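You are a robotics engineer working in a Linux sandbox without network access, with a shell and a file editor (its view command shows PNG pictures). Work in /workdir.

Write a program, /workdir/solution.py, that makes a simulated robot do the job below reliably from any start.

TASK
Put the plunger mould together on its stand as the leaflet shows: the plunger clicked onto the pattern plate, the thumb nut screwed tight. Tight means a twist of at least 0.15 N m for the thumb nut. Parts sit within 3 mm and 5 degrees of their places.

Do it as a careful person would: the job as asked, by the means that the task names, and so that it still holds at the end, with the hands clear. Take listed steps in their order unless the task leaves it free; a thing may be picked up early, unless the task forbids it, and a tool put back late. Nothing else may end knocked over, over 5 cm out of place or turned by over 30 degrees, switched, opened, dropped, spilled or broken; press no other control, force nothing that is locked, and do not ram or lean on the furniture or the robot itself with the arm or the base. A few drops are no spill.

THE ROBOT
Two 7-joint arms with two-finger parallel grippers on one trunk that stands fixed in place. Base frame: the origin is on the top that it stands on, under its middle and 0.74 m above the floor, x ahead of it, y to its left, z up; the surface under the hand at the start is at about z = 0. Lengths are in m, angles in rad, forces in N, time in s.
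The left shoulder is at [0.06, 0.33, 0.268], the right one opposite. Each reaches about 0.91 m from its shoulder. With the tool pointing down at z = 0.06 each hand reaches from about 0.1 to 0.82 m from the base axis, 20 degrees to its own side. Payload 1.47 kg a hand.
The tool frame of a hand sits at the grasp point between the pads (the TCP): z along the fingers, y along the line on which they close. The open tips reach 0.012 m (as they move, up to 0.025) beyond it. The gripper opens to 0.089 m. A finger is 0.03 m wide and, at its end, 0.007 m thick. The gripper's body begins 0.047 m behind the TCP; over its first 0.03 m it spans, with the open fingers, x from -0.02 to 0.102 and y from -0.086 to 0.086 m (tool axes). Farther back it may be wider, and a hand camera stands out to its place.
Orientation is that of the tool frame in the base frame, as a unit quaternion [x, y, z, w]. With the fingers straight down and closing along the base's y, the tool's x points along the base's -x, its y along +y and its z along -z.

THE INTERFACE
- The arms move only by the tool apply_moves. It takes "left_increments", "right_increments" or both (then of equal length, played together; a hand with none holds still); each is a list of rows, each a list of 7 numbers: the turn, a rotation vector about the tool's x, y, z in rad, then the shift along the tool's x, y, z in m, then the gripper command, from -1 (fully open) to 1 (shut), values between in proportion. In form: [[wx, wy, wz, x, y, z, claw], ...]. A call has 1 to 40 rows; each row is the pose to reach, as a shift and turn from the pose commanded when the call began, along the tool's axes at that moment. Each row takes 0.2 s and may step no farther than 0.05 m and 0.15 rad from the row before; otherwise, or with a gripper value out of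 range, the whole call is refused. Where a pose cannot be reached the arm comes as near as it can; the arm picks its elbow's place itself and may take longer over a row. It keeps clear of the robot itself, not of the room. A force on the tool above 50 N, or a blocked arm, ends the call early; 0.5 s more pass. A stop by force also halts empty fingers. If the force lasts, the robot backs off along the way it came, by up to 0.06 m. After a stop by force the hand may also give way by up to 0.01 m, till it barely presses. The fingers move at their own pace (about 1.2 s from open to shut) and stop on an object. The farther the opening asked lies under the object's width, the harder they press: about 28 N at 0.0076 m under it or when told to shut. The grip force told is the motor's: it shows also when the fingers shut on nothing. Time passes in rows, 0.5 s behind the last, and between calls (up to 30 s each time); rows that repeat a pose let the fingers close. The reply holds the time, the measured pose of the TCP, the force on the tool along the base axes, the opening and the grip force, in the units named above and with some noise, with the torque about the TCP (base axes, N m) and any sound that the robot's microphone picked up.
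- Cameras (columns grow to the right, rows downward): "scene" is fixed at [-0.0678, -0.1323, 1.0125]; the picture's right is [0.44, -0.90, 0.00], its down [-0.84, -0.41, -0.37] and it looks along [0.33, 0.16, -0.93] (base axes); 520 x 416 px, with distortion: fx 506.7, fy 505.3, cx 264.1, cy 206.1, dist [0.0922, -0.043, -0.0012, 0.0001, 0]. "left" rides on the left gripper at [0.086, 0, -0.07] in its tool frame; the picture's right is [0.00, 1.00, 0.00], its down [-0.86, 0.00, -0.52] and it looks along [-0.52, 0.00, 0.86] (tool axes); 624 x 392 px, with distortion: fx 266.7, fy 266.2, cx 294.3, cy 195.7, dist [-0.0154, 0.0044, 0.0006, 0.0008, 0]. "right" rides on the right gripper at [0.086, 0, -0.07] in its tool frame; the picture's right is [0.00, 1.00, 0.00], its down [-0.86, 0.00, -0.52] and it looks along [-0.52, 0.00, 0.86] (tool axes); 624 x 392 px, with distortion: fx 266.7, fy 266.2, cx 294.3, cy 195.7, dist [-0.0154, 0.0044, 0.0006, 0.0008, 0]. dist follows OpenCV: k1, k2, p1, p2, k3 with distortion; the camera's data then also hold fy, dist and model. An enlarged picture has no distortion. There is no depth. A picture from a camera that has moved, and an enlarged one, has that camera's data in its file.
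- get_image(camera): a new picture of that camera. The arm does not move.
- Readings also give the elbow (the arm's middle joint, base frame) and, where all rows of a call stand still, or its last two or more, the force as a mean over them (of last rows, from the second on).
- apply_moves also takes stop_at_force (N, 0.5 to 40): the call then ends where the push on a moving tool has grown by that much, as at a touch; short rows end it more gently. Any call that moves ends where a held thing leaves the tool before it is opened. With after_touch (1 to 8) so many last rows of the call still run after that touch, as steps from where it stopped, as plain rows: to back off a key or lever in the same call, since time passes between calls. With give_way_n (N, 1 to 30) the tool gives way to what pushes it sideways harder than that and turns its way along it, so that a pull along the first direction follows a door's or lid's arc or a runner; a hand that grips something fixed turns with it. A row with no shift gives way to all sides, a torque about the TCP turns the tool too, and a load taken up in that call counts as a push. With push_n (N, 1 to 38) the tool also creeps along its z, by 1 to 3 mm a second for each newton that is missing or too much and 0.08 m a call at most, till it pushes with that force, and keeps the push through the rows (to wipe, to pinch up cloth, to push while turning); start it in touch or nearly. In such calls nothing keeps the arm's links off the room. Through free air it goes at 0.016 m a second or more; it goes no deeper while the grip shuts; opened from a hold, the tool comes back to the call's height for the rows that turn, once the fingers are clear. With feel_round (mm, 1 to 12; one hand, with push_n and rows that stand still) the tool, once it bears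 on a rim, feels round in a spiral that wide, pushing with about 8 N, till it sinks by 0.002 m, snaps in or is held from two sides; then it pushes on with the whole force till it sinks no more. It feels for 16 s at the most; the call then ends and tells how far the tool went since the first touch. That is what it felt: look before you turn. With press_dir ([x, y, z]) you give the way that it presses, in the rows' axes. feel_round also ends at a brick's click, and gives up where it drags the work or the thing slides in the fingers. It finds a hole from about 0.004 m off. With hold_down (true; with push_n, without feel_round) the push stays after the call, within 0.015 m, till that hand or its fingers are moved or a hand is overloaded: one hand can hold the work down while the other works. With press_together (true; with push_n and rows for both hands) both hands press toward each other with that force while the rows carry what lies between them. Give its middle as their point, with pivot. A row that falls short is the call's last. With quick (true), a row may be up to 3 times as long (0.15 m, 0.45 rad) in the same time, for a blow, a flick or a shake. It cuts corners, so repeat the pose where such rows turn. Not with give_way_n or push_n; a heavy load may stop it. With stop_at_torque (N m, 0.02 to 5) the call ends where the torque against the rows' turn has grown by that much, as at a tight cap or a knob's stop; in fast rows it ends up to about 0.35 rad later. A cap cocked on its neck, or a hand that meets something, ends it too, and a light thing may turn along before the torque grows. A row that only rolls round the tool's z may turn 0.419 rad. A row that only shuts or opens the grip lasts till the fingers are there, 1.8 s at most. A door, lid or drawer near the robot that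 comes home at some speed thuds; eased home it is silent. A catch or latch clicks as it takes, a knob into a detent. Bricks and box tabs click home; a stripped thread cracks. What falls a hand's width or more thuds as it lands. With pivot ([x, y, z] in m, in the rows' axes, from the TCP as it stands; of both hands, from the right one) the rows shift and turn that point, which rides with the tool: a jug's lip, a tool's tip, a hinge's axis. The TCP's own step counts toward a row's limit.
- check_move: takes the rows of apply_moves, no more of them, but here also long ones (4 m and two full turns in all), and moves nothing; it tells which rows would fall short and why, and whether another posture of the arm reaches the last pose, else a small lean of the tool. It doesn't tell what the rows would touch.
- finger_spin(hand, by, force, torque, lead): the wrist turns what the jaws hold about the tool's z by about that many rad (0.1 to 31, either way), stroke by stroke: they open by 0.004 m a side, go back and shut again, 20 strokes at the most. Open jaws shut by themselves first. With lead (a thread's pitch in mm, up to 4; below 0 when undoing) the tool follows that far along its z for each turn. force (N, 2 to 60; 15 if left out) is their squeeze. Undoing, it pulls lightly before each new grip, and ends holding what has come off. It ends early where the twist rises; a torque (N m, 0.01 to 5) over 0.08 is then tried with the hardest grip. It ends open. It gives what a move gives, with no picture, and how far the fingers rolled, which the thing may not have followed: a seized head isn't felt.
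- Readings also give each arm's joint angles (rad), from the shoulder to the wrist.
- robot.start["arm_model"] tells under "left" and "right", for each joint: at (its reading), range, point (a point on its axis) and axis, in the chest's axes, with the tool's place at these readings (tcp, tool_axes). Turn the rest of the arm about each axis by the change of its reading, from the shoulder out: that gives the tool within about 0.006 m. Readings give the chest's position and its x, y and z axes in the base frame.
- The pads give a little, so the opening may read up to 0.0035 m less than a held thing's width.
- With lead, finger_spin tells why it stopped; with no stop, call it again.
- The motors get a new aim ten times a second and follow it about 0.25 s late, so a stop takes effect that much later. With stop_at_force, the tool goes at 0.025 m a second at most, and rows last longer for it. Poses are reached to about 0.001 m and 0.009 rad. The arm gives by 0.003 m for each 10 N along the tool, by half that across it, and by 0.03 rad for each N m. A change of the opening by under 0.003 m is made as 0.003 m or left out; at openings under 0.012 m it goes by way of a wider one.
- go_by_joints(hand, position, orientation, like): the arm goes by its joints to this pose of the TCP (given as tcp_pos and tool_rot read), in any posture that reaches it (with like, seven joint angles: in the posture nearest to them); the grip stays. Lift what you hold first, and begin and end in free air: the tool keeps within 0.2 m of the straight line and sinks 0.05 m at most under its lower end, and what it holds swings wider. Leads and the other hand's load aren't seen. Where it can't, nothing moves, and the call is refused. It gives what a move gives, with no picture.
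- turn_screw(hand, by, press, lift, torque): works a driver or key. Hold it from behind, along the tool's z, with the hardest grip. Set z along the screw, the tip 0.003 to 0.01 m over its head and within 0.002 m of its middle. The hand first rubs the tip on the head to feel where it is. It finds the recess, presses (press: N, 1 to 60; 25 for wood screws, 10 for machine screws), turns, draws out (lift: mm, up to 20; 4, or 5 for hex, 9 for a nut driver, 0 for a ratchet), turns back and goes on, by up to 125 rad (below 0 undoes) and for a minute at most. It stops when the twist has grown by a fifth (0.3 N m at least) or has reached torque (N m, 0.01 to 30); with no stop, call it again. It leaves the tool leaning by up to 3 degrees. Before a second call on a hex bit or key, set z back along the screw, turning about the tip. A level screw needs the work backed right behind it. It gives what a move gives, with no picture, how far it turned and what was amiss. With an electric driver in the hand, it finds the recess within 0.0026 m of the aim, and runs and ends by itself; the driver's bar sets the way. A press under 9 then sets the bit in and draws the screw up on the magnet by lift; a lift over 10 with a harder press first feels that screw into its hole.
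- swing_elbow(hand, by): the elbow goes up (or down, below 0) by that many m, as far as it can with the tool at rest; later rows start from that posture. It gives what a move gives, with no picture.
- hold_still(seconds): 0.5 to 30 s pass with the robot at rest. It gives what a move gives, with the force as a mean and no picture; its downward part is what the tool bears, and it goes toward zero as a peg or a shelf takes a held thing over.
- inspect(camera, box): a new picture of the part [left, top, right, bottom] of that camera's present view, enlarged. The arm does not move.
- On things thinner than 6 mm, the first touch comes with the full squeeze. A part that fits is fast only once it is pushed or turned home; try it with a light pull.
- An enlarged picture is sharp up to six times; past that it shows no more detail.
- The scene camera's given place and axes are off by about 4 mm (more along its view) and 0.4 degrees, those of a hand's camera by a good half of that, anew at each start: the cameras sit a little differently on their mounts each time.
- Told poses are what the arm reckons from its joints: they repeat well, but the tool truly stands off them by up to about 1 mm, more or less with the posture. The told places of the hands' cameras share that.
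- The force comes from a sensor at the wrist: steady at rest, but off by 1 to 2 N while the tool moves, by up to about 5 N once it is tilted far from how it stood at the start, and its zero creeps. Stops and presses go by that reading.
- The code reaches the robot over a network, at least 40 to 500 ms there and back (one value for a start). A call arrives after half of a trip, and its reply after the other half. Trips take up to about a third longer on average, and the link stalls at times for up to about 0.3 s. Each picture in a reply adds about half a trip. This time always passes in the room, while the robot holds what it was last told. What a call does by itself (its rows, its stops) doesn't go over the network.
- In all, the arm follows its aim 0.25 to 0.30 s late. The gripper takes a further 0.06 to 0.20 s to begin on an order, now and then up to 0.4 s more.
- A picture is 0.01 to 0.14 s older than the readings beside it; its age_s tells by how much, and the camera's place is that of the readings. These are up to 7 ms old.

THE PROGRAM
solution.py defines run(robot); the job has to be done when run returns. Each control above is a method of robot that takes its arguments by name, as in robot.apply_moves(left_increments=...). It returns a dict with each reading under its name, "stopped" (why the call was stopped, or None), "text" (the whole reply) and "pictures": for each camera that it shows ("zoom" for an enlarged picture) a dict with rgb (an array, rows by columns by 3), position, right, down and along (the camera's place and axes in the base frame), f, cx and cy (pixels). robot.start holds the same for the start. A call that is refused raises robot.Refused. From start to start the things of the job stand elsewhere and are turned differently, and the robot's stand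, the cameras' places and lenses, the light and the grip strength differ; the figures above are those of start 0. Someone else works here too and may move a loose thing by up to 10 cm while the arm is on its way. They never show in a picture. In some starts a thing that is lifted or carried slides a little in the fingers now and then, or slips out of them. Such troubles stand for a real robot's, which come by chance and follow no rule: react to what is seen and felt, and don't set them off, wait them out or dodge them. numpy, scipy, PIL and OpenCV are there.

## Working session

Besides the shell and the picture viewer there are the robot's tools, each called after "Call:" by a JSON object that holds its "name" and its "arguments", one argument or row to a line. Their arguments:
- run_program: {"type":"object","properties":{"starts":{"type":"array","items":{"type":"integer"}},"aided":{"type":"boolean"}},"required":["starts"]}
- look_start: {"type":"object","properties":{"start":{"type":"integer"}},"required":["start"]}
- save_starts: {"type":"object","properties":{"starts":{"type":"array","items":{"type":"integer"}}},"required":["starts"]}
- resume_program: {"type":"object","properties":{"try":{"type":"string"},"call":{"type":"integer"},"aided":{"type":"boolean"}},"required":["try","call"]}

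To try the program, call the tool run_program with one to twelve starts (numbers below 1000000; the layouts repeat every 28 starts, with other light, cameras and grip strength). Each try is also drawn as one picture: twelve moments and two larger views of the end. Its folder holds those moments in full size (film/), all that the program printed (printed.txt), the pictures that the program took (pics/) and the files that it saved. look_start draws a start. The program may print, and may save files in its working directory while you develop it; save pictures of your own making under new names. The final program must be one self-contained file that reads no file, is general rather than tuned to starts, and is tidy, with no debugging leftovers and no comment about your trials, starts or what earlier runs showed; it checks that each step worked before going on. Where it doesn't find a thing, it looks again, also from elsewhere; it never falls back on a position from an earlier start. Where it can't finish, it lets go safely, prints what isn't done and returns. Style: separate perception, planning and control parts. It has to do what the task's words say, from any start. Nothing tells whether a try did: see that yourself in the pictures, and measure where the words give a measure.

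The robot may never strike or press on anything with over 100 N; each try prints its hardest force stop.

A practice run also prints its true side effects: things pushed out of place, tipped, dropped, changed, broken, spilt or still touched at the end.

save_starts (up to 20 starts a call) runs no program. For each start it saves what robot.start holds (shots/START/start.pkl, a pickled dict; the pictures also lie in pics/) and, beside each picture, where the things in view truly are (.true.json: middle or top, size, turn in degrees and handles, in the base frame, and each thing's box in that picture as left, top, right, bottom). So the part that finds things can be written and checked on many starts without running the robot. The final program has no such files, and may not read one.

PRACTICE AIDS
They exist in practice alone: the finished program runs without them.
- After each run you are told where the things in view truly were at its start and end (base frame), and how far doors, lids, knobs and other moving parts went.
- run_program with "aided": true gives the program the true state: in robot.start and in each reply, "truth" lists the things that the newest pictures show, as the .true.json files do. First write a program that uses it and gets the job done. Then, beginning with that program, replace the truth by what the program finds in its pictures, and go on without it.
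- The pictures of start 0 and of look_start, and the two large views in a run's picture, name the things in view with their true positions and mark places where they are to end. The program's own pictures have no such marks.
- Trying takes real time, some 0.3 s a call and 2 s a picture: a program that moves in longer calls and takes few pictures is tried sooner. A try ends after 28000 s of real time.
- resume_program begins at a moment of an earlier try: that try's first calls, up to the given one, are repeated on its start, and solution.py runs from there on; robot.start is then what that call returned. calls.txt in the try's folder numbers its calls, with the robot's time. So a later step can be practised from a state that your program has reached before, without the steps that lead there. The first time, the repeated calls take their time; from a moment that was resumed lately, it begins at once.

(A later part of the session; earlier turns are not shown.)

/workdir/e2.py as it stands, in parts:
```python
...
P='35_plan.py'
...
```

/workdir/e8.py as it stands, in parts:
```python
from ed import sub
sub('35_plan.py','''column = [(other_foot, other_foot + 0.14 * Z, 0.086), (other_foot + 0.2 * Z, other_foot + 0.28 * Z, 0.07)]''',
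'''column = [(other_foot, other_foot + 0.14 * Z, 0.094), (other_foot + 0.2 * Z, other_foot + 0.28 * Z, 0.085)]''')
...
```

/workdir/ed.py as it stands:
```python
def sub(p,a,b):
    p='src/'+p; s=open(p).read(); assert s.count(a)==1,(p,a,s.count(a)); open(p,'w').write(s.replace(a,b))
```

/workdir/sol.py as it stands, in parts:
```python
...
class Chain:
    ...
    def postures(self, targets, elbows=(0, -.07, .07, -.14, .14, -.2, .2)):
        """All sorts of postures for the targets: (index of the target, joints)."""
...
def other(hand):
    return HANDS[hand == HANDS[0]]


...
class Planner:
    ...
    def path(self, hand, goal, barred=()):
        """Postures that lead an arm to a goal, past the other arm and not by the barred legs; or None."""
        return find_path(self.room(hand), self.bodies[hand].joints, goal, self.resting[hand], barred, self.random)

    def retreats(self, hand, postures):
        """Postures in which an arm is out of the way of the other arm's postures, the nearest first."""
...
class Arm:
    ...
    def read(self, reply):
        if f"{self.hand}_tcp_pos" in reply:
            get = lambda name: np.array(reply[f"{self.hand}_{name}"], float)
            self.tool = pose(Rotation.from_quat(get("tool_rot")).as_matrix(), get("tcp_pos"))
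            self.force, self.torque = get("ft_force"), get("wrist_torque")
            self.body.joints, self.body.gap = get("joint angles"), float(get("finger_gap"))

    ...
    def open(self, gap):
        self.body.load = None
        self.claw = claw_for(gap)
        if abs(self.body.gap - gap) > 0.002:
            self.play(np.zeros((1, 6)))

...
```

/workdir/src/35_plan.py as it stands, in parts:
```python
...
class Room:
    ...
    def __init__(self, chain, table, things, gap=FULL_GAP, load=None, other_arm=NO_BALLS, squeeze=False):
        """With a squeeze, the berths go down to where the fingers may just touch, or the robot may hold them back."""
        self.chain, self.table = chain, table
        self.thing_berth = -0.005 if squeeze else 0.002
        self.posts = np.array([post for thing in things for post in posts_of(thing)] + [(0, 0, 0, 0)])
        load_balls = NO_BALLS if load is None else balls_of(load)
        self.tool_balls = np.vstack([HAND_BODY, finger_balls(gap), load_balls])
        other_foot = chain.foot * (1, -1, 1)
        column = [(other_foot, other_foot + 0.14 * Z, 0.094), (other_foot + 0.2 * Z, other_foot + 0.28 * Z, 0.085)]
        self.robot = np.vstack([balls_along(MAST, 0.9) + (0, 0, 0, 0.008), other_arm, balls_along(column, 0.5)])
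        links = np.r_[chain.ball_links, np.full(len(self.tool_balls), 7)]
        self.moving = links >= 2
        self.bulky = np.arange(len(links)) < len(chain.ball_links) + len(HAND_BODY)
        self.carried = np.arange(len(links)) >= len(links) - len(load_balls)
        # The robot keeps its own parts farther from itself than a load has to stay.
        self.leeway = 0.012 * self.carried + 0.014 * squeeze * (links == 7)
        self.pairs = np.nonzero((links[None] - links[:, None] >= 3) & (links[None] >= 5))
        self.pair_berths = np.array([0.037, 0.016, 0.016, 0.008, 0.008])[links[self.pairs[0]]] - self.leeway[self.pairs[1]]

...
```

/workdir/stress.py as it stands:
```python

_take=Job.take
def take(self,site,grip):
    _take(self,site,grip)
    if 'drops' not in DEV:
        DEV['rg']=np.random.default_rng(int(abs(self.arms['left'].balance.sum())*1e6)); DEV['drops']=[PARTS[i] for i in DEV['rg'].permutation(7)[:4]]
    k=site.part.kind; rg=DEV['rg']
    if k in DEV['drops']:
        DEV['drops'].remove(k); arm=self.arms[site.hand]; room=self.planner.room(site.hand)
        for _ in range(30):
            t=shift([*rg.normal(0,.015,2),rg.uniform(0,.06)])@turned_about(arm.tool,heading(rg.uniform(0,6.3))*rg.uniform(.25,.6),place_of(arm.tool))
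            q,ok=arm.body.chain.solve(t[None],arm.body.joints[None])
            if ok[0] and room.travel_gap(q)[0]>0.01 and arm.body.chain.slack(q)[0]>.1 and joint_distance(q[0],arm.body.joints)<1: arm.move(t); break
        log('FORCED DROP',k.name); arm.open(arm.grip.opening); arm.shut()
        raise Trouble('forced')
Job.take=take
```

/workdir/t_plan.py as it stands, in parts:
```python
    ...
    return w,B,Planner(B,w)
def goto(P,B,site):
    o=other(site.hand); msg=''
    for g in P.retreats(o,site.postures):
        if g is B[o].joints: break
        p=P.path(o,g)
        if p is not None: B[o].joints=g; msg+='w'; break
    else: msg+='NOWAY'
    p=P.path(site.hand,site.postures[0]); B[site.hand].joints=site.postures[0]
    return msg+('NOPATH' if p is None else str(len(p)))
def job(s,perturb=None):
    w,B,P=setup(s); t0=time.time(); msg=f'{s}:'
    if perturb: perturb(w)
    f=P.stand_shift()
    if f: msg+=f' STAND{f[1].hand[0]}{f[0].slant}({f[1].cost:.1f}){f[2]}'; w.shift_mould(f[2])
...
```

```bash
cd /workdir && cat src/20_see.py
```

```text
# =============================================================================
# Perception: finding the table, the leaflet and the things
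# =============================================================================

# Colours as (log red/green, log blue/green), counted from the table's, and how far they stray.
CHROMA = {"pink": (.70, .64, .30), "yellow": (.10, -.70, .18), "green": (-.81, -.15, .25),
          "wood": (.125, -.15, .09), "neutral": (-.11, .21, .10)}
CELL = 0.005
# A hand's camera in its tool frame, as drawn: x to the picture's right, y down the picture, z along the view.
CAMERA = pose(np.transpose([Y, unit(np.array([-.85587, 0, -.51719])), unit(np.array([-.51719, 0, .85587]))]), (0.0857, 0, -0.07))


class Picture:
    """A picture with its lens, taken by a camera at a pose."""

    def __init__(self, data, camera):
        self.rgb = data["rgb"]
        self.height, self.width = self.rgb.shape[:2]
        self.position, self.axes = place_of(camera), camera[:3, :3].T
        self.focal = np.array([data["f"], data.get("fy", data["f"])])
        self.centre = np.array([data["cx"], data["cy"]])
        self.distortion = np.array(data.get("dist", np.zeros(5)), float)

    def depth(self, points):
        return (points - self.position) @ self.axes[2]

    def project(self, points):
        """Pixels (column, row) of points; those beside or behind the camera come out far off."""
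        local = (points - self.position) @ self.axes.T
        xy = np.clip(local[..., :2] / np.maximum(local[..., 2:], 1e-3), -8, 8)
        k1, k2, p1, p2, k3 = self.distortion
        x, y = np.moveaxis(np.clip(xy, -1.5, 1.5), -1, 0)
        r2 = x * x + y * y
        bend = r2 * (k1 + r2 * (k2 + r2 * k3))
        extra = np.stack([x * bend + 2 * p1 * x * y + p2 * (r2 + 2 * x * x),
                          y * bend + 2 * p2 * x * y + p1 * (r2 + 2 * y * y)], -1)
        return (xy + extra) * self.focal + self.centre

    def inside(self, pixels, border=0):
        return np.all((pixels >= border) & (pixels <= np.array([self.width, self.height]) - 1 - border), -1)

    def ray(self, pixel):
        xy = cv2.undistortPoints(np.reshape((pixel - self.centre) / self.focal, (1, 1, 2)), np.eye(3), self.distortion)
        return np.append(xy, 1) @ self.axes

    def at_height(self, pixel, height):
        ray = self.ray(pixel)
        return self.position + ray * (height - self.position[2]) / min(ray[2], -1e-3)

    def log_colour(self, blur):
        return np.log(cv2.GaussianBlur(self.rgb.astype(np.float32), (0, 0), blur) + 3)


def sample(image, pixels, outside=0.0):
    """The image's values at the pixels (rows, columns, 2)."""
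    return cv2.remap(image, pixels.astype(np.float32), None, cv2.INTER_LINEAR, borderValue=(outside,) * 4)


def paint(mask, clouds, value=1):
    """Fill the convex hull of each cloud of pixels."""
    for cloud in clouds:
        corners = np.round(np.clip(cloud, -5000, 5000) * 16).astype(np.int32)
        cv2.fillConvexPoly(mask, cv2.convexHull(corners), value, shift=4)
    return mask


def ball_clouds(picture, centres, radii):
    """The outlines of balls in a picture."""
    sight = unit(centres - picture.position)
    ahead = (sight @ picture.axes[2] > 0.3) & (picture.depth(centres) > 1.2 * radii)
    across = unit(np.cross(sight, picture.axes[1]))
    rim = circle(1, 0, 12)[:, :2] @ np.stack([across, np.cross(sight, across)], 1)
    return picture.project((centres[:, None] + radii[:, None, None] * rim)[ahead])


def table_colour(picture):
    """The commonest (chroma, chroma, log brightness) of a picture on the table ahead of the robot."""
    x, y = np.meshgrid(np.arange(0.1, 0.45, CELL), np.arange(-0.3, 0.4, CELL))
    colour = sample(picture.log_colour(1.5), picture.project(np.stack([x, y, 0 * x], -1)), np.nan).reshape(-1, 3)
    colour = colour[np.isfinite(colour).all(1) & (colour[:, 1] > 3.6)]
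    return np.c_[colour[:, 0] - colour[:, 1], colour[:, 2] - colour[:, 1], colour[:, 1]]


def white_balance(pictures):
    """The table's colour as one camera sees it: the yellower of the two commonest hues, the other being grey."""
    colours = np.concatenate([table_colour(picture) for picture in pictures])
    guesses = colours[::max(1, len(colours) // 300)]
    near = norm(colours[None, ::5, :2] - guesses[:, None, :2]) < 0.05
    greyer = norm(colours[None, ::5, :2] - guesses[:, None, :2] - CHROMA["neutral"][:2]) < 0.05
    best = guesses[np.argmax(near.sum(1) + np.minimum(greyer.sum(1), 20 * near.sum(1)))]
    return np.median(colours[norm(colours[:, :2] - best[:2]) < 0.06], 0)


def colour_masks(picture, balance):
    """The pixels of each colour."""
    colour = picture.log_colour(0.7)
    chroma = colour[..., ::2] - colour[..., 1:2] - balance[:2]
    light = colour[..., 1] - balance[2]
    masks = {}
    for name, (a, b, stray) in CHROMA.items():
        share = chroma @ np.array([a, b]) / (a * a + b * b)
        masks[name] = (share > (0.38 if name == "neutral" else 0.5)) & (share < 2.3) & (norm(chroma - share[..., None] * (a, b)) < stray)
    masks["table"] = (norm(chroma) < 0.09) & (light > -1.0)
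    masks["floor"] = (chroma @ unit(np.array(CHROMA["neutral"][:2])) > 0.42) & (chroma[..., 0] < -0.2) & (light > -1.0)
    dark = (light < -0.55) & (chroma[..., 1] > 0.08) & ~masks["pink"] & ~masks["green"]
    masks["dark or wood"] = dark | masks["wood"]
    masks["grey"] = masks["neutral"] & (light > -0.8)
    return masks


def colour_patch(things, eye, shape, project):
    """Where things show their colours to an eye, in a picture of a shape."""
    patch = paint(np.zeros(shape, np.uint8), [project(piece) for thing in things for piece in thing.pieces(thing.kind.coloured)])
    return paint(patch, [project(piece) for thing in things for piece in thing.bare_pieces(eye)], 0)


def colour_share(picture, balance, part):
    """How much of what should have a part's colour in a picture has it."""
    patch = colour_patch([part], picture.position, picture.rgb.shape[:2], picture.project) > 0
    return np.sum(colour_masks(picture, balance)[part.kind.colour] & patch) / max(patch.sum(), 1)


def has_colour(picture, balance, part):
    """Whether a picture has a part's colour where that would be. Grey tells nothing."""
    return part.kind.colour == "grey" or colour_share(picture, balance, part) > 0.25


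class View:
    """A hand camera's whole picture, sorted into colours, with the robot left out."""

    def __init__(self, picture, balance, robot_balls):
        self.picture = picture
        self.hidden = paint(np.zeros(picture.rgb.shape[:2], np.uint8), ball_clouds(picture, *robot_balls)) > 0
        self.hidden[-picture.height // 10:] = True
        self.masks = {name: mask & ~self.hidden for name, mask in colour_masks(picture, balance).items()}

    def shows(self, name, points):
        """Whether the picture has a colour where the points (rows, columns, 3) would be."""
        return sample(self.masks[name].view(np.uint8), self.picture.project(points)) > 0

    def covered_by(self, clouds, border):
        """The pixels that convex bodies cover, and a border round them."""
        pixels = [self.picture.project(cloud) for cloud in clouds if self.picture.depth(cloud).max() > 0.02]
        mask = paint(np.zeros(self.hidden.shape, np.uint8), pixels)
        return cv2.dilate(mask, np.ones((2 * border + 1,) * 2, np.uint8)) > 0


@dataclass(frozen=True)
class Table:
    """The table's edges (outward normal, distance, whether a wall stands there) and the leaflet's easel."""
    edges: tuple
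    easel: np.ndarray

    def beyond(self, points):
        """How far points lie beyond the nearest edge; below zero on the table."""
        return np.max([points @ normal - distance for normal, distance, _ in self.edges], 0)

    def has_room_for(self, point):
        return self.beyond(point) < 0 and self.easel_distance(point) > 0.002

    def easel_corners(self, above=0.0):
        """The corners of the easel, or of its part above a height."""
        profile = np.vstack([EASEL[0] + (EASEL[1] - EASEL[0]) * above / EASEL[1, 1], EASEL[1:]])
        return carry(self.easel, [(back, side * EASEL_WIDTH / 2, height) for back, height in profile for side in (-1, 1)])

    def easel_distance(self, points):
        local = (points - place_of(self.easel)) @ self.easel[:3, :3]
        normals = unit(np.diff(EASEL, axis=0)[:, ::-1] * (-1, 1))
        outside = np.max(local[..., ::2] @ normals.T - np.sum(EASEL[:-1] * normals, 1), -1)
        beside = np.abs(local[..., 1]) - EASEL_WIDTH / 2
        return np.where((outside > 0) & (beside > 0), np.hypot(outside, beside), np.maximum(outside, beside))


def find_table(views):
    """The table's rectangle, which of its edges have a wall, and the easel on it."""
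    x, y = np.meshgrid(np.arange(-0.8, 1.3, CELL), np.arange(-1.2, 1.2, CELL))
    ground = np.stack([x, y, 0 * x], -1)
    top = np.any([view.shows("table", ground) for view in views], 0)
    solid = cv2.morphologyEx(top.view(np.uint8), cv2.MORPH_OPEN, np.ones((7, 7), np.uint8))
    count, labels, stats, _ = cv2.connectedComponentsWithStats(solid)
    if count < 2:
        raise Trouble("the table is not in view")
    cells = ground[labels == 1 + np.argmax(stats[1:, cv2.CC_STAT_AREA])]
    angle = np.radians(cv2.minAreaRect(cells[:, :2].astype(np.float32))[2])
    edges = []
    for quarter in range(4):
        normal, along = heading(angle + quarter * np.pi / 2), heading(angle + (quarter + 1) * np.pi / 2)
        distance = np.quantile(cells @ normal, 0.998)
        strip = (np.linspace((cells @ along).min(), (cells @ along).max(), 80)[:, None, None] * along
                 + (distance + np.linspace(0.03, 0.15, 8))[:, None] * normal)
        open_room = sum(view.shows(name, strip).sum() for view in views for name in ("floor", "green"))
        wall = sum(view.shows("grey", strip).sum() for view in views)
        edges.append((normal, distance, open_room < 0.2 * wall + 20))
    off_table = Table(tuple(edges), None).beyond(ground) > 0
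    return Table(tuple(edges), find_easel(views, ground[::2, ::2], top[::2, ::2], off_table[::2, ::2]))


def find_easel(views, ground, top, off_table):
    """The easel's pose: in the middle of its front edge, with x toward its back."""
    half = EASEL_WIDTH / 2
    offsets = ground[:51, :51] - ground[25, 25]
    guesses = []
    for yaw in np.radians(np.arange(0, 360, 5)):
        back, side = offsets @ heading(yaw), np.abs(offsets @ heading(yaw + np.pi / 2))
        under, before = [(side < half) & (back > low) & (back < high) for low, high in ((0, 0.1), (-0.03, 0))]
        score = (cv2.filter2D((~top & ~off_table).astype(np.float32), -1, under / under.sum())
                 + cv2.filter2D(top.astype(np.float32), -1, before / before.sum()))
        guesses.append((score.max(), *ground[np.unravel_index(score.argmax(), score.shape)][:2], yaw))

    face = lambda side, share: (share * EASEL[1, 0], side, share * EASEL[1, 1])
    rim = [(side * half, share, side, 0) for side in (-1, 1) for share in np.linspace(0.03, 0.6, 12)]
    rim += [(side, 0, 0, -1) for side in np.linspace(-half, half, 16)]
    inner = np.array([face(s - step * ds, share - 3.4 * step * dh) for s, share, ds, dh in rim for step in (.003, .009, .02, .04)])
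    outer = np.array([np.add(face(s, share), (step * dh, step * ds, 0)) for s, share, ds, dh in rim for step in (.003, .009, .02, .04)])

    def fit(guess):
        frame = shift([*guess[:2], 0]) @ turn(Z * guess[2])
        seen = sum(view.shows("table", carry(frame, np.stack([outer, inner]))).sum(1) for view in views)
        return seen[0] - 2.0 * seen[1], frame

    best = max((np.array(guess[1:]) for guess in sorted(guesses)[-6:]), key=lambda guess: fit(guess)[0])
    for step in (0.03, 0.02, 0.02, 0.01, 0.01, 0.005, 0.005, 0.002):
        near = [best + step * (a * heading(best[2]) / 2 + b * heading(best[2] + np.pi / 2) + 3 * c * Z)
                for a, b, c in itertools.product((0, -1, 1), repeat=3)]
        best = max(near, key=lambda guess: fit(guess)[0])
    return fit(best)[1]


def evidence_of(mask, gaps=3):
    """+1 where a mask is set, once its gaps of so many pixels are filled, and -1 elsewhere."""
    return 2 * cv2.morphologyEx(mask.view(np.uint8), cv2.MORPH_CLOSE, np.ones((gaps, gaps), np.uint8)).astype(np.float32) - 1


def match_colour(picture, evidence, things, reach):
    """Slide the things' outline by up to reach (m). Gives (agreement, share in view, pixels, the things there)."""
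    pieces = [piece for thing in things for piece in thing.pieces(thing.kind.coloured)]
    middle = pieces[0].mean(0)
    spot = picture.project(middle)
    if min(picture.depth(piece).min() for piece in pieces) < 0.04 or not picture.inside(spot):
        return 0.0, 0.0, 0, things
    cloud = picture.project(np.concatenate(pieces))
    low, high = cloud.min(0), cloud.max(0)
    scale = max(1.0, (high - low).max() / 70)
    rim = max(2, round(0.1 * (high - low).min() / scale))
    slide = int(np.ceil(reach * picture.focal[0] / picture.depth(middle) / scale))
    origin = low / scale - rim - 1
    size = np.ceil((high - low) / scale).astype(int) + 2 * rim + 3
    inner = colour_patch(things, picture.position, size[::-1] * 3, lambda piece: (picture.project(piece) / scale - origin) * 3 + 1)
    inner = cv2.resize(inner.astype(np.float32), size, interpolation=cv2.INTER_AREA)
    outer = cv2.dilate(inner, np.ones((2 * rim + 1,) * 2)) - inner
    window = cv2.warpAffine(evidence, np.c_[scale * np.eye(2), (origin - slide) * scale], size + 2 * slide,
                            flags=cv2.INTER_LINEAR | cv2.WARP_INVERSE_MAP)
    weights = inner / inner.sum() - outer / outer.sum()
    _, best, _, (column, row) = cv2.minMaxLoc(cv2.matchTemplate(window, weights, cv2.TM_CCORR))
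    seen = np.abs(window[row:row + size[1], column:column + size[0]]) > 0.01
    moved = picture.at_height(spot + (np.array([column, row]) - slide) * scale, middle[2]) - middle
    return (best / max(np.sum(np.abs(weights) * seen), 0.5), np.sum(inner * seen) / inner.sum(),
            inner.sum() * scale ** 2, [thing.moved(shift(moved)) for thing in things])


class Search:
    """Looks for things in views by laying their outlines over the patches of their colour."""

    def __init__(self, views, table, falls):
        """With falls, things are also looked for in the ways that they rest in only after a fall."""
        self.views, self.table, self.falls = views, table, falls
        self.blind, self.off_table, self.easel = [], [], []
        for view in views:
            self.blind.append(view.hidden | view.covered_by([table.easel_corners(above=0.04 * falls)], 4))
            self.easel.append(view.covered_by([table.easel_corners()], 3))
            columns, rows = np.meshgrid(np.arange(view.picture.width), np.arange(view.picture.height))
            rays = np.dstack([(np.dstack([columns, rows]) - view.picture.centre) / view.picture.focal, 1 + 0 * rows]) @ view.picture.axes
            ground = view.picture.position - rays * view.picture.position[2] / np.minimum(rays[..., 2:], -1e-3)
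            self.off_table.append(table.beyond(ground) > -0.012)

    def explain(self, things):
        """Leave out of further searches what these things cover."""
        for blind, view in zip(self.blind, self.views):
            blind |= view.covered_by([piece for thing in things for piece in thing.pieces()], 1)

    def evidence(self, index, colours):
        """+1 where a view has one of the colours, -1 where it has none, 0 where it cannot tell."""
        mask = np.any([self.views[index].masks[colour] for colour in colours], 0)
        blind = (self.blind[index] | (self.off_table[index] & bool(colours - {"yellow", "pink"}))
                 | (self.easel[index] & bool(colours - {"yellow", "pink", "green"})))
        return evidence_of(mask) * ~blind

    def proposals(self, picture, evidence, kind, riders):
        """For each patch of the right colour and size, the best fit in each way of resting."""
        _, _, stats, centres = cv2.connectedComponentsWithStats((evidence > 0).view(np.uint8))
        for area, centre in zip(stats[1:, cv2.CC_STAT_AREA], centres[1:]):
            for tilt in kind.tilts + kind.falls * self.falls:
                def lay(xy, yaw):
                    frame = kind.resting(xy, yaw, tilt)
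                    return [Thing(kind, frame)] + [rider.moved(frame) for rider in riders]

                def fit(yaw, xy):
                    middle = np.mean([piece.mean(0) for piece in lay((0, 0), yaw)[0].pieces(kind.coloured)], 0)
                    xy = (picture.at_height(centre, middle[2]) - middle)[:2] if xy is None else xy
                    return (*match_colour(picture, evidence, lay(xy, yaw), 0.3 * size), yaw)

                size = max(2 * kind.radius, kind.height, *(rider.middle[2] for rider in riders))
                spot = picture.at_height(centre, kind.height / 2)
                pixels = 2 * kind.radius * kind.height * (picture.focal[0] / norm(spot - picture.position)) ** 2
                if area < max(12, 0.1 * pixels) or self.table.beyond(spot) > 0.03:
                    continue
                turns = kind.has_heading(tilt)
                merit = lambda found: found[0] * np.sqrt(found[1])
                best = max((fit(yaw, None) for yaw in np.radians(np.arange(0, 360, 20) if turns else [0])), key=merit)
                if best[0] > 0.25:
                    for step in (0.17, 0.08, 0.04) if turns else (0,):
                        best = max((fit(best[4] + change, best[3][0].middle) for change in {0, -step, step}), key=merit)
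                    if best[0] > 0.45 and best[1] > 0.3:
                        yield best[3]

    def find(self, kind, riders=(), expected=None):
        """The thing of this kind that the views bear out best, or None. Riders sit on it, given in its frame."""
        colours = {kind.colour} | {rider.kind.colour for rider in riders}
        views = [(view.picture, self.evidence(index, colours)) for index, view in enumerate(self.views)]
        best_support, best = 0.0, None
        tried = []
        for things in (found for view in views for found in self.proposals(*view, kind, riders)):
            if any(np.allclose(things[0].frame[:3, 2:], other[:3, 2:], atol=0.003) for other in tried):
                continue
            tried.append(things[0].frame)
            fits = [match_colour(*view, things, 0.008) for view in views]
            weights = [share ** 2 * min(1.0, np.sqrt(pixels) / 20) for _, share, pixels, _ in fits]
            support = sum(weight * (fit[0] - 0.55) for weight, fit in zip(weights, fits))
            if expected is not None and norm(things[0].middle - expected.middle) < 0.015:
                support += 0.08
            if support > max(best_support, 0.04) and self.table.has_room_for(things[0].middle):
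                trust = [fit[1] ** 2 * fit[2] * max(fit[0] - 0.45, 0) ** 2 for fit in fits]
                middle = np.average([fit[3][0].middle for fit in fits], 0, trust)
                best_support, best = support, things[0].moved(shift(middle - things[0].middle))
        return best


def find_things(views, table, known, riders):
    """The things by their kind, where the views show them or else as known. The riders sit on the stand, in its frame."""
    search, found = Search(views, table, falls=bool(known)), {}
    for kind in (TUB, STAND, BLOCK, PLATE, NUT, COLLAR, PLUNGER, HANDLE, BARREL, SPRING):
        if not any(rider.kind is kind for rider in riders):
            thing = search.find(kind, riders if kind is STAND else (), known.get(kind)) or known.get(kind)
            if thing:
                found[kind] = thing
                search.explain([thing] + [rider.moved(thing.frame) for rider in riders if kind is STAND])
    return found
```

```bash
cd /workdir && cat src/25_fit.py src/27_measure.py
```

```text
# =============================================================================
# Perception: measuring close up, by fitting edges
# =============================================================================

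def along_polygon(corners, spacing=0.0012):
    """Points on a closed polygon's sides, and the sides' directions."""
    sides = [(np.linspace(a, b, 2 * int(np.clip(norm(b - a) / spacing, 1, 30)) + 1)[1::2], unit(b - a))
             for a, b in zip(corners, np.roll(corners, -1, 0))]
    return np.concatenate([points for points, _ in sides]), np.concatenate([way + 0 * points for points, way in sides])


def edges_of(thing, eye):
    """Points on a thing's edges and on its outline from the eye, with the edges' directions."""
    kind = thing.kind
    eye = (eye - place_of(thing.frame)) @ thing.frame[:3, :3]
    rings = [kind.ring(*corner) for corner in kind.outline]
    polygons = [ring for ring, corner in zip(rings, kind.outline_mm) if corner not in kind.blunt_mm] + kind.holes()
    for (low, high), corner in zip(itertools.pairwise(rings), kind.outline_mm):
        if high[0, 2] - low[0, 2] > 0.005 and corner not in kind.blunt_mm:
            aside = np.arctan2(np.cross(eye, low - eye)[:, 2], -(low - eye)[:, :2] @ eye[:2])
            polygons += [np.array([low[i], high[i]]) for i in (range(4) if kind.sides else (aside.argmin(), aside.argmax()))]
    found = [along_polygon(polygon) if len(polygon) > 2 else [half[:len(half) // 2] for half in along_polygon(polygon)]
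             for polygon in polygons]
    points, ways = (np.concatenate(column) for column in zip(*found))
    return carry(thing.frame, points), ways @ thing.frame[:3, :3].T


def unobstructed(points, eye, things):
    """Which points the eye sees past the things."""
    rays = points[:, None] + unit(eye - points)[:, None] * np.r_[0.0005, 0.001, np.arange(0.002, 0.15, 0.002)][:, None]
    return ~np.any([thing.contains(rays, 0.00015).any(1) for thing in things] + [points[:, 2] < -0.004], 0)


def finger_blocks(tool, gap):
    """The fingers as things, a little oversize."""
    finger = Kind("finger", "", ((20, 0), (20, 70)), sides=(0.017, 0.008))
    return [Thing(finger, tool @ shift([0, side * (gap / 2 + 0.0072), finger_reach(gap) - 0.069])) for side in (-1, 1)]


class Slopes:
    """How fast a picture's colours change, across any direction."""

    def __init__(self, picture, gaps=0):
        """Gaps up to so many pixels wide, as between a spring's turns, are filled in, and count as a colour of their own."""
        self.picture = picture
        colour, roughness = picture.log_colour(0.9), []
        if gaps:
            disc = cv2.getStructuringElement(cv2.MORPH_ELLIPSE, (gaps, gaps))
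            filled, worn = (cv2.morphologyEx(colour, way, disc) for way in (cv2.MORPH_CLOSE, cv2.MORPH_OPEN))
            rough = cv2.morphologyEx(np.minimum((filled - worn).mean(-1), 0.35), cv2.MORPH_CLOSE, disc)
            colour, roughness = cv2.GaussianBlur(filled, (0, 0), 0.7), [cv2.GaussianBlur(rough, (0, 0), 1)]
        channels = np.dstack([colour.mean(-1), colour[..., 0] - colour[..., 1], colour[..., 2] - colour[..., 1], *roughness])
        self.down, self.right = (np.ascontiguousarray(slope) for slope in np.gradient(channels, axis=(0, 1)))

    def across(self, pixels, normals):
        """The slope at pixels (n, k, 2) along their normals (n, 2)."""
        return norm(sample(self.right, pixels) * normals[:, None, :1] + sample(self.down, pixels) * normals[:, None, 1:])

    def lay(self, points, ways):
        """The pixels of edge points, and the edges' normals there."""
        pixels = self.picture.project(points)
        return pixels, unit(self.picture.project(points + 1e-4 * ways) - pixels)[:, ::-1] * (1, -1)

    def best_slide(self, points, ways, reach):
        """The shift in pixels, up to reach, that lays most points on edges, and how well."""
        pixels, normals = self.lay(points, ways)
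        best = np.zeros(2)
        for span, step, stride in ((reach, 2, max(1, len(points) // 150)), (2, 1, 1)):
            slides = best + np.array(list(itertools.product(np.arange(-(span // step), span // step + 1) * step, repeat=2)))
            slope = self.across(pixels[::stride, None] + slides, normals[::stride])
            merit = (slope ** 2 / (slope ** 2 + 0.02 ** 2)).mean(0)
            best = slides[merit.argmax()]
        return merit.max(), best

    def nearest(self, pixels, normals, reach):
        """For each point, how far along its normal the likeliest edge lies, and that edge's slope."""
        offsets = np.arange(-2 * reach, 2 * reach + 0.1, 0.5)
        slope = self.across(pixels[:, None] + offsets[:, None] * normals[:, None], normals)
        before, here, after = slope[:, :-2], slope[:, 1:-1], slope[:, 2:]
        merit = (here >= before) * (here > after) * here / (here + 0.02) * np.exp(-0.5 * (offsets[1:-1] / reach) ** 2)
        peak = np.arange(len(pixels)), merit.argmax(1)
        fraction = 0.5 * (before - after)[peak] / np.minimum((before - 2 * here + after)[peak], -1e-9)
        return offsets[1:-1][peak[1]] + 0.5 * np.clip(fraction, -1, 1), here[peak] * (merit[peak] > 0)


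def fit_edges(slopes, model, pivot, doubts, reach, starts=np.zeros((1, 6))):
    """The motion that lays a model on a picture's edges, and the share of its edges that are then found.

    The model gives its visible edge points for a motion. The pivot is a frame, and doubts says how far the model
    may have shifted along (m) and turned about (rad) its axes. The search goes reach (m) sideways from each start.
    """
    picture = slopes.picture
    reach = int(reach * picture.focal[0] / picture.depth(place_of(pivot))) + 1

    def motion(state):
        return pivot @ shift(state[:3]) @ turn(state[3:]) @ inverse(pivot)

    def visible(state, border):
        points, ways = model(motion(state))
        keep = picture.inside(picture.project(points), border) & (norm(np.cross(ways, unit(points - picture.position))) > 0.1)
        return points[keep], ways[keep]

    def refined(state, start, points, normals, offsets, weights):
        here = picture.project(points)
        back = carry(inverse(motion(state)), points)
        rates = np.array([np.sum((picture.project(carry(motion(state + step), back)) - here) * normals, 1) / 1e-5
                          for step in 1e-5 * np.eye(6)]).T
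        weights = weights * min(1.0, 60 / max(weights.sum(), 1))
        prior = 1 / np.maximum(doubts, 1e-6) ** 2
        return state + np.linalg.solve(rates.T * weights @ rates + np.diag(prior), rates.T * weights @ offsets - prior * (state - start))

    tries = []
    for start in starts:
        points, ways = visible(start, 0)
        if len(points) > 15:
            tries.append((*slopes.best_slide(points, ways, reach), start, points, ways))
    if not tries:
        return np.eye(4), 0.0
    _, slide, start, points, ways = max(tries, key=lambda found: found[0])
    normals = slopes.lay(points, ways)[1]
    state = refined(start, start, points, normals, normals @ slide, np.ones(len(points)))
    for window in (4, 3, 3, 2, 1.5, 1.5):
        points, ways = visible(state, 4)
        if len(points) < 15:
            return np.eye(4), 0.0
        pixels, normals = slopes.lay(points, ways)
        offsets, slope = slopes.nearest(pixels, normals, window)
        weights = slope ** 2 / (slope ** 2 + 0.012 ** 2) / (1 + (offsets / (0.6 * window)) ** 2)
        state = refined(state, start, points, normals, offsets, weights)
    return motion(state), np.mean((np.abs(offsets) < 1.6) & (slope > 0.008))


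def spring_gaps(picture, thing):
    """The width in pixels of the gaps between a spring's turns; 0 for any other thing."""
    return int(0.0035 * picture.focal[0] / picture.depth(thing.middle)) | 1 if thing.kind is SPRING else 0


def measure(picture, things, blockers, pivot, doubts, reach, starts=np.zeros((1, 6))):
    """The motion that brings things, as one body, to where a close picture shows them; and how well they fit."""
    def model(motion):
        moved = [thing.moved(motion) for thing in things]
        points, ways = (np.concatenate(column) for column in zip(*(edges_of(thing, picture.position) for thing in moved)))
        keep = unobstructed(points, picture.position, moved + blockers)
        return points[keep], ways[keep]

    return fit_edges(Slopes(picture, spring_gaps(picture, things[0])), model, pivot, np.asarray(doubts), reach, starts)



# Edges of an open finger in the tool frame, with y counted from its pad (mm).
FINGER_EDGES = (((15.1, 2.5, 11.2), (15.1, 6, 11.2)), ((11.1, -.12, 11.27), (-9.9, -.08, 11.27)),
                ((-12.9, -.63, 7.3), (-12.9, -.67, -15.7)), ((15.1, 7.35, 9.3), (15.1, 7.37, .3)))
GOOD_FIT = 0.5


def camera_mount(pictures, gap):
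    """Where a hand's camera truly sits, from the open fingers in pictures with different backgrounds."""
    edges = np.array(FINGER_EDGES) / 1000 + Y * gap / 2
    edges = np.r_[edges, edges * (1, -1, 1)]
    points = np.concatenate([np.linspace(a, b, 12) for a, b in edges])
    ways = np.repeat(unit(edges[:, 1] - edges[:, 0]), 12, 0)
    brightest = Picture({**pictures[0], "rgb": np.max([data["rgb"] for data in pictures], 0) + 100.0}, CAMERA)
    starts = np.arange(-0.0105, 0.011, 0.0015)[:, None] * np.r_[unit(Z * 0.012 - place_of(CAMERA)), 0, 0, 0]
    motion, share = fit_edges(Slopes(brightest), lambda motion: (carry(motion, points), ways @ motion[:3, :3].T),
                              shift(Z * 0.012), np.array([0.004] * 3 + [0.002] * 3), 0.008, starts)
    return inverse(motion) @ CAMERA if share > 0.7 else CAMERA


def steps(axis, values):
    """Starts for a fit that differ in one of its six figures."""
    return np.outer(values, np.eye(6)[axis])


def fit_resting(picture, part, blockers, reach):
    """A part on the table where the edges fit it best, and how well they do."""
    turns = part.kind.has_heading(part.rest)
    starts = steps(5, (0, -0.08, 0.08, -0.16, 0.16) if turns else (0, -0.2, 0.2, 0.4) if part.kind.lobes else (0,))
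    doubts = (0.01, 0.01, 0.0005, 0.003, 0.003, 0.2 if turns or part.kind.lobes else 0)
    motion, share = measure(picture, [part], blockers, shift(part.middle), doubts, reach, starts)
    return part.moved(motion), share


def measure_resting(picture, part, blockers):
    """A part on the table, or None if it is not about there."""
    seen, share = fit_resting(picture, part, blockers, 0.013)
    return seen if share > GOOD_FIT else None


def measure_fallen(picture, part, blockers, balance):
    """A part that rests about there in any of its ways, or None. Its colour proposes the poses, and its edges settle them."""
    kind, best_merit, best = part.kind, GOOD_FIT, None
    evidence = evidence_of(colour_masks(picture, balance)[kind.colour], spring_gaps(picture, part) or 3)
    for tilt in kind.tilts + kind.falls:
        yaws = np.arange(0, np.pi if kind.reversible else 2 * np.pi, 0.15) if kind.has_heading(tilt) else [0]
        matches = [match_colour(picture, evidence, [Thing(kind, kind.resting(part.middle, yaw, tilt))], 0.022) for yaw in yaws]
        merits = np.array([match[0] for match in matches])
        peaks = [i for i in np.argsort(-merits) if merits[i] >= max(merits[i - 1], merits[(i + 1) % len(merits)])]
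        for guess in (matches[i][3][0] for i in peaks[:3]):
            seen, share = fit_resting(picture, guess, blockers, 0.004)
            merit = share + match_colour(picture, evidence, [seen], 0.0005)[0] - 0.5 - 60 * abs(seen.middle[2] - guess.middle[2])
            if share > 0.8 * GOOD_FIT and merit > best_merit:
                best_merit, best = merit, seen
    return best


def measure_held(picture, part, tool, gap, blockers):
    """A part between the pads, where it may have slid or swung; or None."""
    pads = tool @ shift(Z * (finger_reach(gap) - 0.01))
    starts = np.r_[steps(4, (0, -0.1, 0.1, -0.2, 0.2)), steps(2, (0.004, 0.008))]
    doubts = (0.004, 0.0005, 0.004, 0.004, 0.03, 0.004)
    motion, share = measure(picture, [part], blockers + finger_blocks(tool, gap), pads, doubts, 0.008, starts)
    return part.moved(motion) if share > GOOD_FIT else None


def measure_mould(picture, parts, blockers, reach):
    """How far parts of the mould stand aside of where they were thought to be, or None."""
    top = max((part.top for part in parts), key=lambda point: point[2])
    motion, share = measure(picture, parts, blockers, shift(top), (0.01, 0.01, 0.0005, 0.003, 0.003, 0), reach)
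    return (carry(motion, [top])[0] - top) * (1, 1, 0) if share > GOOD_FIT else None


def measure_height(picture, part, blockers, rise, any_yaw=False):
    """A part on the mould's axis at the height at which it sits, up to rise over the given one; or None."""
    doubts = (0.0007, 0.0007, 0.01, 0.01, 0.01, 0.1 if part.kind.sides or part.kind.lobes else 0)
    yaws = np.arange(0, np.pi, 0.09) if any_yaw and part.kind.sides else (0,)
    starts = np.reshape(steps(2, np.arange(0, rise + 0.001, 0.003))[:, None] + steps(5, yaws), (-1, 6))
    motion, share = measure(picture, [part], blockers, shift(part.middle), doubts, 0.002, starts)
    return part.moved(motion) if share > GOOD_FIT else None


def measure_hanging(picture, part, blockers):
    """A part that hangs on the mould, or None if it is not about there."""
    doubts = (0.001, 0.001, 0.003, 0.02, 0.02, 0.1 if part.kind.sides else 0)
    motion, share = measure(picture, [part], blockers, shift(part.middle), doubts, 0.004)
    return part.moved(motion) if share > GOOD_FIT else None


def measure_yaw(picture, part, blockers, period):
    """A bar or the square shank as it is turned about the mould's axis, or None."""
    motion, share = measure(picture, [part], blockers, shift(part.middle), (0.001, 0.001, 0.0005, 0.003, 0.003, 0.2), 0.001,
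                            steps(5, np.linspace(-period / 2, period / 2, round(period / 0.09), endpoint=False)))
    return part.moved(motion) if share > GOOD_FIT else None
```

```bash
cd /workdir && cat /tmp/bash_jobs.1000/6371a22cc659/stdout | sed 's/plat//; s/plun/p/; s/barr/b/; s/spri/s/; s/coll/c/; s/hand/h/' | cut -c1-215
```

```text
0: R12(0.2,0.2) pL47(1.5,2.4) >L0(0.4,0.2) bL30(0.2,0.3) sL0(0.1,0.2) cL0(0.1,0.0) hL0(2.1,0.1) nutL0(0.1,0.1) holdL75d(0.5,0.5) 50s
1: L0(0.1,0.1) pR102(0.9,0.4) >R58(0.3,2.6) >L0(0.3,0.2) bL30(0.2,0.3) sL15(1.3,0.1) cL22(0.8,0.0) hL0(2.2,0.2) nutL0(2.0,0.1) holdL75d(0.8,1.1) 57s
2:* R30(0.6,0.2) >L25(5.3,0.8) >R0(0.2,0.2) pR47(1.2,2.4) >R0(0.6,0.2) bR30(0.2,0.3) sL0(0.2,0.6) cL0(0.2,0.3) hL0(0.2,0.4) nutR0(0.2,0.2) holdL75d(0.7,0.2) 82s
3: L0(0.2,3.8) pL47(1.5,2.5) >R0(0.2,1.8) bR30(0.4,0.7) sL35(1.5,0.7) >R0(0.3,1.2) cR12(0.4,0.3) hR0(0.2,0.6) nutL-55(3.3,1.3) >R0(0.1,0.2) holdL75d(0.7,0.3) 61s
4: L22(1.4,0.1) pL47(1.3,2.3) >L0(0.3,0.2) bL30(0.1,0.2) sL15(0.2,0.1) cL0(0.3,0.1) hR20(10.2,0.4) >L0(0.3,0.4) nutR0(0.4,0.7) holdR75d(0.7,0.7) 50s
5: L0(1.0,0.1) pL80(0.8,0.4) >L47(1.1,2.3) >L0(0.3,0.3) bL30(0.2,0.2) sL30(3.3,0.0) cL0(1.1,0.1) hR0(1.1,1.1) nutL-15(0.3,0.3) >L0(0.3,0.4) holdR75d(0.6,0.4) 61s
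6: R-12(0.2,0.2) pL47(1.2,2.4) >L0(0.3,0.4) bL30(0.2,0.3) sL0(0.9,0.2) cR-12(0.7,0.3) hL0(3.0,0.3) nutR15(1.2,0.2) >L0(0.3,0.3) holdR75d(0.9,0.2) 47s
7: R0(0.2,0.1) pL80(0.8,0.3) >L47(1.0,2.3) >L0(0.3,0.4) bL30(0.2,0.3) sR0(0.2,0.2) cL22(0.6,0.1) hR0(1.6,0.3) nutR15(0.7,0.1) >L0(0.2,0.3) holdL75d(0.7,1.0) 62s
8: L0(0.7,0.2) pL47(1.2,2.4) >L0(0.2,0.2) bL30(0.1,0.3) sR0(0.2,0.4) cR22(2.6,0.1) hL15(1.3,0.2) >L0(0.3,0.2) nutL-55(2.5,1.2) >L0(0.5,0.4) holdL75d(0.6,0.6) 50s
9: STANDr20(2.8)[ 0.035 -0.02   0.   ] R12(0.6,0.7) pL47(1.5,2.6) >R0(0.6,0.9) bR30(0.1,0.3) sR15(0.4,0.1) cR12(2.2,0.1) hR0(0.2,1.6) nutR0(0.7,1.5) holdR75d(0.9,2.5) 88s
10: R32(3.2,1.7) >R0(0.2,0.2) pL-65(2.5,1.4) >R0(0.2,0.2) bR30(0.2,0.3) sR0(0.4,0.1) cL12(0.3,0.4) hR0(0.3,0.2) nutR0(0.1,0.1) holdL75d(0.4,1.0) 68s
11: R22(2.6,0.5) pR47(1.5,2.4) >L0(0.2,0.2) bL30(0.2,0.3) sL0(0.1,0.1) cL0(1.0,0.0) hL0(0.1,0.1) nutL0(0.1,0.1) holdL75d(0.4,1.4) 53s
12: L0(0.3,0.3) pL47(1.7,2.3) >L0(0.3,0.2) bL30(0.2,0.3) sR15(0.2,0.8) cL0(1.0,0.2) hL0(0.1,0.3) nutL0(0.2,0.2) holdL75d(0.8,1.5) 49s
13: R0(0.2,0.3) pR102(0.2,0.5) >R47(1.4,2.4) >R0(0.3,0.3) bR30(0.3,0.3) sL0(0.5,0.3) cL0(0.2,0.1) hL15(0.9,0.2) >L0(0.1,0.3) nutL-32(2.1,0.5) >R0(0.2,0.3) holdL75d(0.8,0.3) 59s
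14: L0(0.1,0.2) pR47(1.1,2.5) >L0(0.2,0.2) bL30(0.1,0.3) sL15(0.2,0.1) cL0(0.1,0.1) hR-40(2.8,0.3) >L0(0.2,0.3) nutR15(1.6,0.2) >L0(0.3,0.4) holdL75d(0.7,1.1) 70s
15: R12(2.4,0.3) pR47(1.3,2.5) >L0(0.4,0.2) bL30(0.2,0.3) sL0(0.2,0.2) cR12(0.4,0.2) hL0(0.2,0.2) nutL0(0.2,0.1) holdR75d(0.7,0.2) 48s
16: L0(0.9,0.2) pL47(1.3,2.4) >L0(0.2,0.2) bL30(0.2,0.3) sR-15(0.5,0.3) cR-12(0.1,0.4) hL0(3.1,0.2) nutR15(1.4,0.2) >L0(0.2,0.1) holdR75d(0.9,0.2) 43s
17: R0(0.4,0.4) pL102(1.7,0.3) >L47(1.3,2.4) >R0(0.1,0.2) bR30(0.2,0.3) sR0(1.0,0.2) cL12(0.3,0.3) hR0(0.5,0.2) nutR0(1.7,0.1) holdL75d(0.3,1.5) 47s
18: R12(2.1,0.2) pR80(1.1,0.5) >R58(0.4,2.6) >R0(0.3,0.2) bL30(1.0,0.3) sL0(0.1,0.4) cL0(1.4,0.2) hR0(1.2,0.2) nutR-55(2.7,1.3) >R0(0.5,0.3) holdL75d(0.7,0.3) 54s
19: R22(0.7,0.1) pL47(1.3,2.5) >R0(0.2,0.7) bR30(0.1,0.3) sL-45(3.4,0.4) >R0(0.2,0.7) cR0(0.1,0.5) hR0(0.4,1.0) nutR0(0.5,0.9) holdR75d(0.6,2.4) 61s
20: L-12(0.3,1.7) pR47(1.2,2.3) >R0(0.3,2.1) bR30(0.4,1.0) sR15(0.1,1.2) cL0(1.2,0.6) hL0(0.1,0.5) nutR0(1.4,0.3) holdR75d(0.7,0.8) 42s
21: STANDr20(1.1)[ 0.035 -0.02   0.   ] L22(1.1,0.9) pL47(8.6,2.5) >L0(0.3,2.3) bL30(4.5,0.6) sL15(1.6,0.7) cL22(1.7,0.2) hL0(0.2,1.5) nutR15(0.5,0.2) >L0(0.2,1.3) holdR75d(0.8,1.3) 115s
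22: L12(0.1,0.7) pL58(0.5,2.6) >L0(0.2,0.8) bL30(0.1,0.4) sR15(0.3,1.7) cL0(0.3,0.9) hR-40(3.5,0.3) >L0(0.4,2.0) nutL0(0.3,1.7) holdL75d(0.4,2.1) 50s
23: R0(0.1,0.1) pR65(2.9,0.2) >R-65(2.5,0.7) >R0(0.4,0.2) bR30(0.8,0.3) sL0(0.2,1.1) cL0(0.3,0.7) hR0(0.4,0.3) nutR0(0.1,0.1) holdL75d(0.7,0.9) 50s
24: L12(0.7,0.2) pR125(2.2,0.7) >R47(1.3,2.4) >R0(0.2,0.2) bR30(0.2,0.2) sR0(0.2,0.1) cR0(0.2,0.0) hL0(0.3,0.3) nutL0(0.1,0.1) holdL75d(0.4,0.9) 58s
25: R12(3.1,0.3) pR47(1.4,2.4) >R0(0.5,0.2) bL30(1.1,0.5) sR-15(3.2,0.3) cR0(0.4,0.1) hL0(1.0,2.7) nutR0(0.6,0.3) holdR75d(0.7,3.3) 49s
26: L0(0.1,0.1) pL47(1.5,2.4) >L0(0.4,0.2) bL30(0.3,0.3) sL0(0.8,0.2) cL12(2.5,0.1) hR0(1.0,1.0) nutL0(0.5,0.3) holdL75d(0.7,0.8) 50s
27: L0(0.2,1.0) pR47(1.3,2.6) >L0(0.4,0.7) bL30(0.2,0.4) sL0(0.2,0.7) cR22(1.9,1.6) hR-15(0.9,0.7) >L0(0.3,0.7) nutL0(2.4,0.4) holdR75d(0.6,0.5) 35s
o1.txt:1
o2.txt:2
```

```bash
cd /workdir && cat o1.txt o2.txt | grep "NOPATH\|NOWAY" | grep -o "^[0-9]*:\|[^ ]* *[^ ]*NO[^ ]*"
```

```text
24:
nutL0(0.1,0.1;3/2) holdL75d(0.4,0.9;w3/wNOPATH,2)
7:
>L0(0.2,0.3;w2/2) holdL75d(0.7,1.0;w4/wNOPATH,2)
17:
>R0(0.1,0.2;w2/w2) barrR30(0.2,0.3;2/wNOPATH)
```

```bash
cd /workdir && python - <<'E'
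s=open('t_plan.py').read()
a=s.index('def goto'); b=s.index('def job')
s=s[:a]+'''def goto(P,B,site):
    o=other(site.hand); msg=''
    for g in P.retreats(o,site.postures):
        if g is not B[o].joints:
            p=P.path(o,g)
            if p is None: msg+='x'; continue
            B[o].joints=g; msg+='w'
        p=P.path(site.hand,site.postures[0])
        if p is not None: break
    else: p=None
    B[site.hand].joints=site.postures[0]
    return msg+('NOPATH' if p is None else str(len(p)))
'''+s[b:]
open('t_plan.py','w').write(s)
E
export OMP_NUM_THREADS=1 OPENBLAS_NUM_THREADS=1; (python t_plan.py 24 17 > o1.txt 2>&1 &  python t_plan.py 7 > o2.txt 2>&1; wait); cat o1.txt o2.txt
```

```text
24: platL12(0.7,0.2;w3/w3) plunR125(2.2,0.7;w2/3) >R47(1.3,2.4;3/w3) >R0(0.2,0.2;w2/w2) barrR30(0.2,0.2;3/w3) spriR0(0.2,0.1;2/2) collR0(0.2,0.0;2/2) handL0(0.3,0.3;w2/2) nutL0(0.1,0.1;3/2) holdL75d(0.4,0.9;w3/ww3,3) 60s
17: platR0(0.4,0.4;w2/2) plunL102(1.7,0.3;w2/2) >L47(1.3,2.4;2/2) >R0(0.1,0.2;w2/w2) barrR30(0.2,0.3;2/wwww2) spriR0(1.0,0.2;2/w2) collL12(0.3,0.6;w4/2) handR0(0.5,0.2;2/w2) nutR0(1.7,0.1;2/w2) holdL75d(0.3,1.5;w4/w2,3) 47s
7: platR0(0.2,0.1;2/2) plunL80(0.8,0.3;w2/2) >L47(1.0,2.3;2/3) >L0(0.3,0.4;2/3) barrL30(0.2,0.3;2/2) spriR0(0.2,0.2;w2/2) collL22(0.6,0.1;w2/2) handR0(1.6,0.3;3/w2) nutR15(0.7,0.1;3/3) >L0(0.2,0.3;w2/2) holdL75d(0.7,1.0;w4/wxxw2,3) 74s
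```

```bash
cd /workdir && python - <<'E'
from ed import sub
sub('35_plan.py','''        # The robot keeps its own parts farther from itself than a load has to stay.
        self.leeway = 0.012 * self.carried + 0.014 * squeeze * (links == 7)
''','''        # The robot keeps its own parts farther from itself than a load has to stay, and its shoulders the farthest.
        self.leeway = 0.012 * self.carried + 0.014 * squeeze * (links == 7) - 0.022 * (links == 2)
''')
E
python build.py hooks.py stress.py; export OMP_NUM_THREADS=1 OPENBLAS_NUM_THREADS=1; (python t_plan.py 24 17 > o1.txt 2>&1 &  python t_plan.py 7 25 > o2.txt 2>&1; wait); cat o1.txt o2.txt
```

```text
24: platL12(0.7,0.2;w2/2) plunR125(2.3,0.7;w2/3) >R47(1.3,2.4;3/w3) >R0(0.2,0.2;2/w2) barrR30(0.2,0.2;3/3) spriR0(0.2,0.1;2/2) collR0(0.2,0.0;2/2) handL0(0.2,0.3;w2/2) nutL0(0.1,0.2;3/3) holdL75d(0.4,0.5;w2/ww3,2) 56s
17: platR0(0.4,0.4;w2/2) plunL102(1.7,0.3;w2/2) >L47(1.3,2.4;2/2) >R0(0.2,0.2;w2/w2) barrR30(0.2,0.3;2/w2) spriR0(1.0,0.2;2/w2) collL12(0.4,0.6;w3/2) handR0(0.5,0.2;2/w2) nutR0(1.7,0.1;2/w2) holdL75d(0.4,1.5;w4/w2,3) 42s
7: platR0(0.2,0.1;2/2) plunL80(0.8,0.3;w2/2) >L47(1.0,2.3;2/3) >L0(0.3,0.4;2/3) barrL30(0.2,0.3;2/2) spriR0(0.2,0.2;w2/2) collL22(0.6,0.1;w2/2) handR0(1.6,0.3;3/w2) nutR15(0.7,0.1;3/3) >L0(0.2,0.3;w2/2) holdL75d(0.7,1.0;w4/xxw2,3) 69s
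25: platR12(3.1,0.3;2/2) plunR47(1.4,2.4;3/4) >R0(0.5,0.2;3/w2) barrL30(1.1,0.5;w2/2) spriR-15(3.2,0.2;3/w3) collR0(0.4,0.1;2/w2) handL0(1.0,2.7;wwwwwwNOPATH/3) nutR0(0.6,0.3;2/w2) holdR75d(0.7,3.3;w2/w2,2) 71s
```

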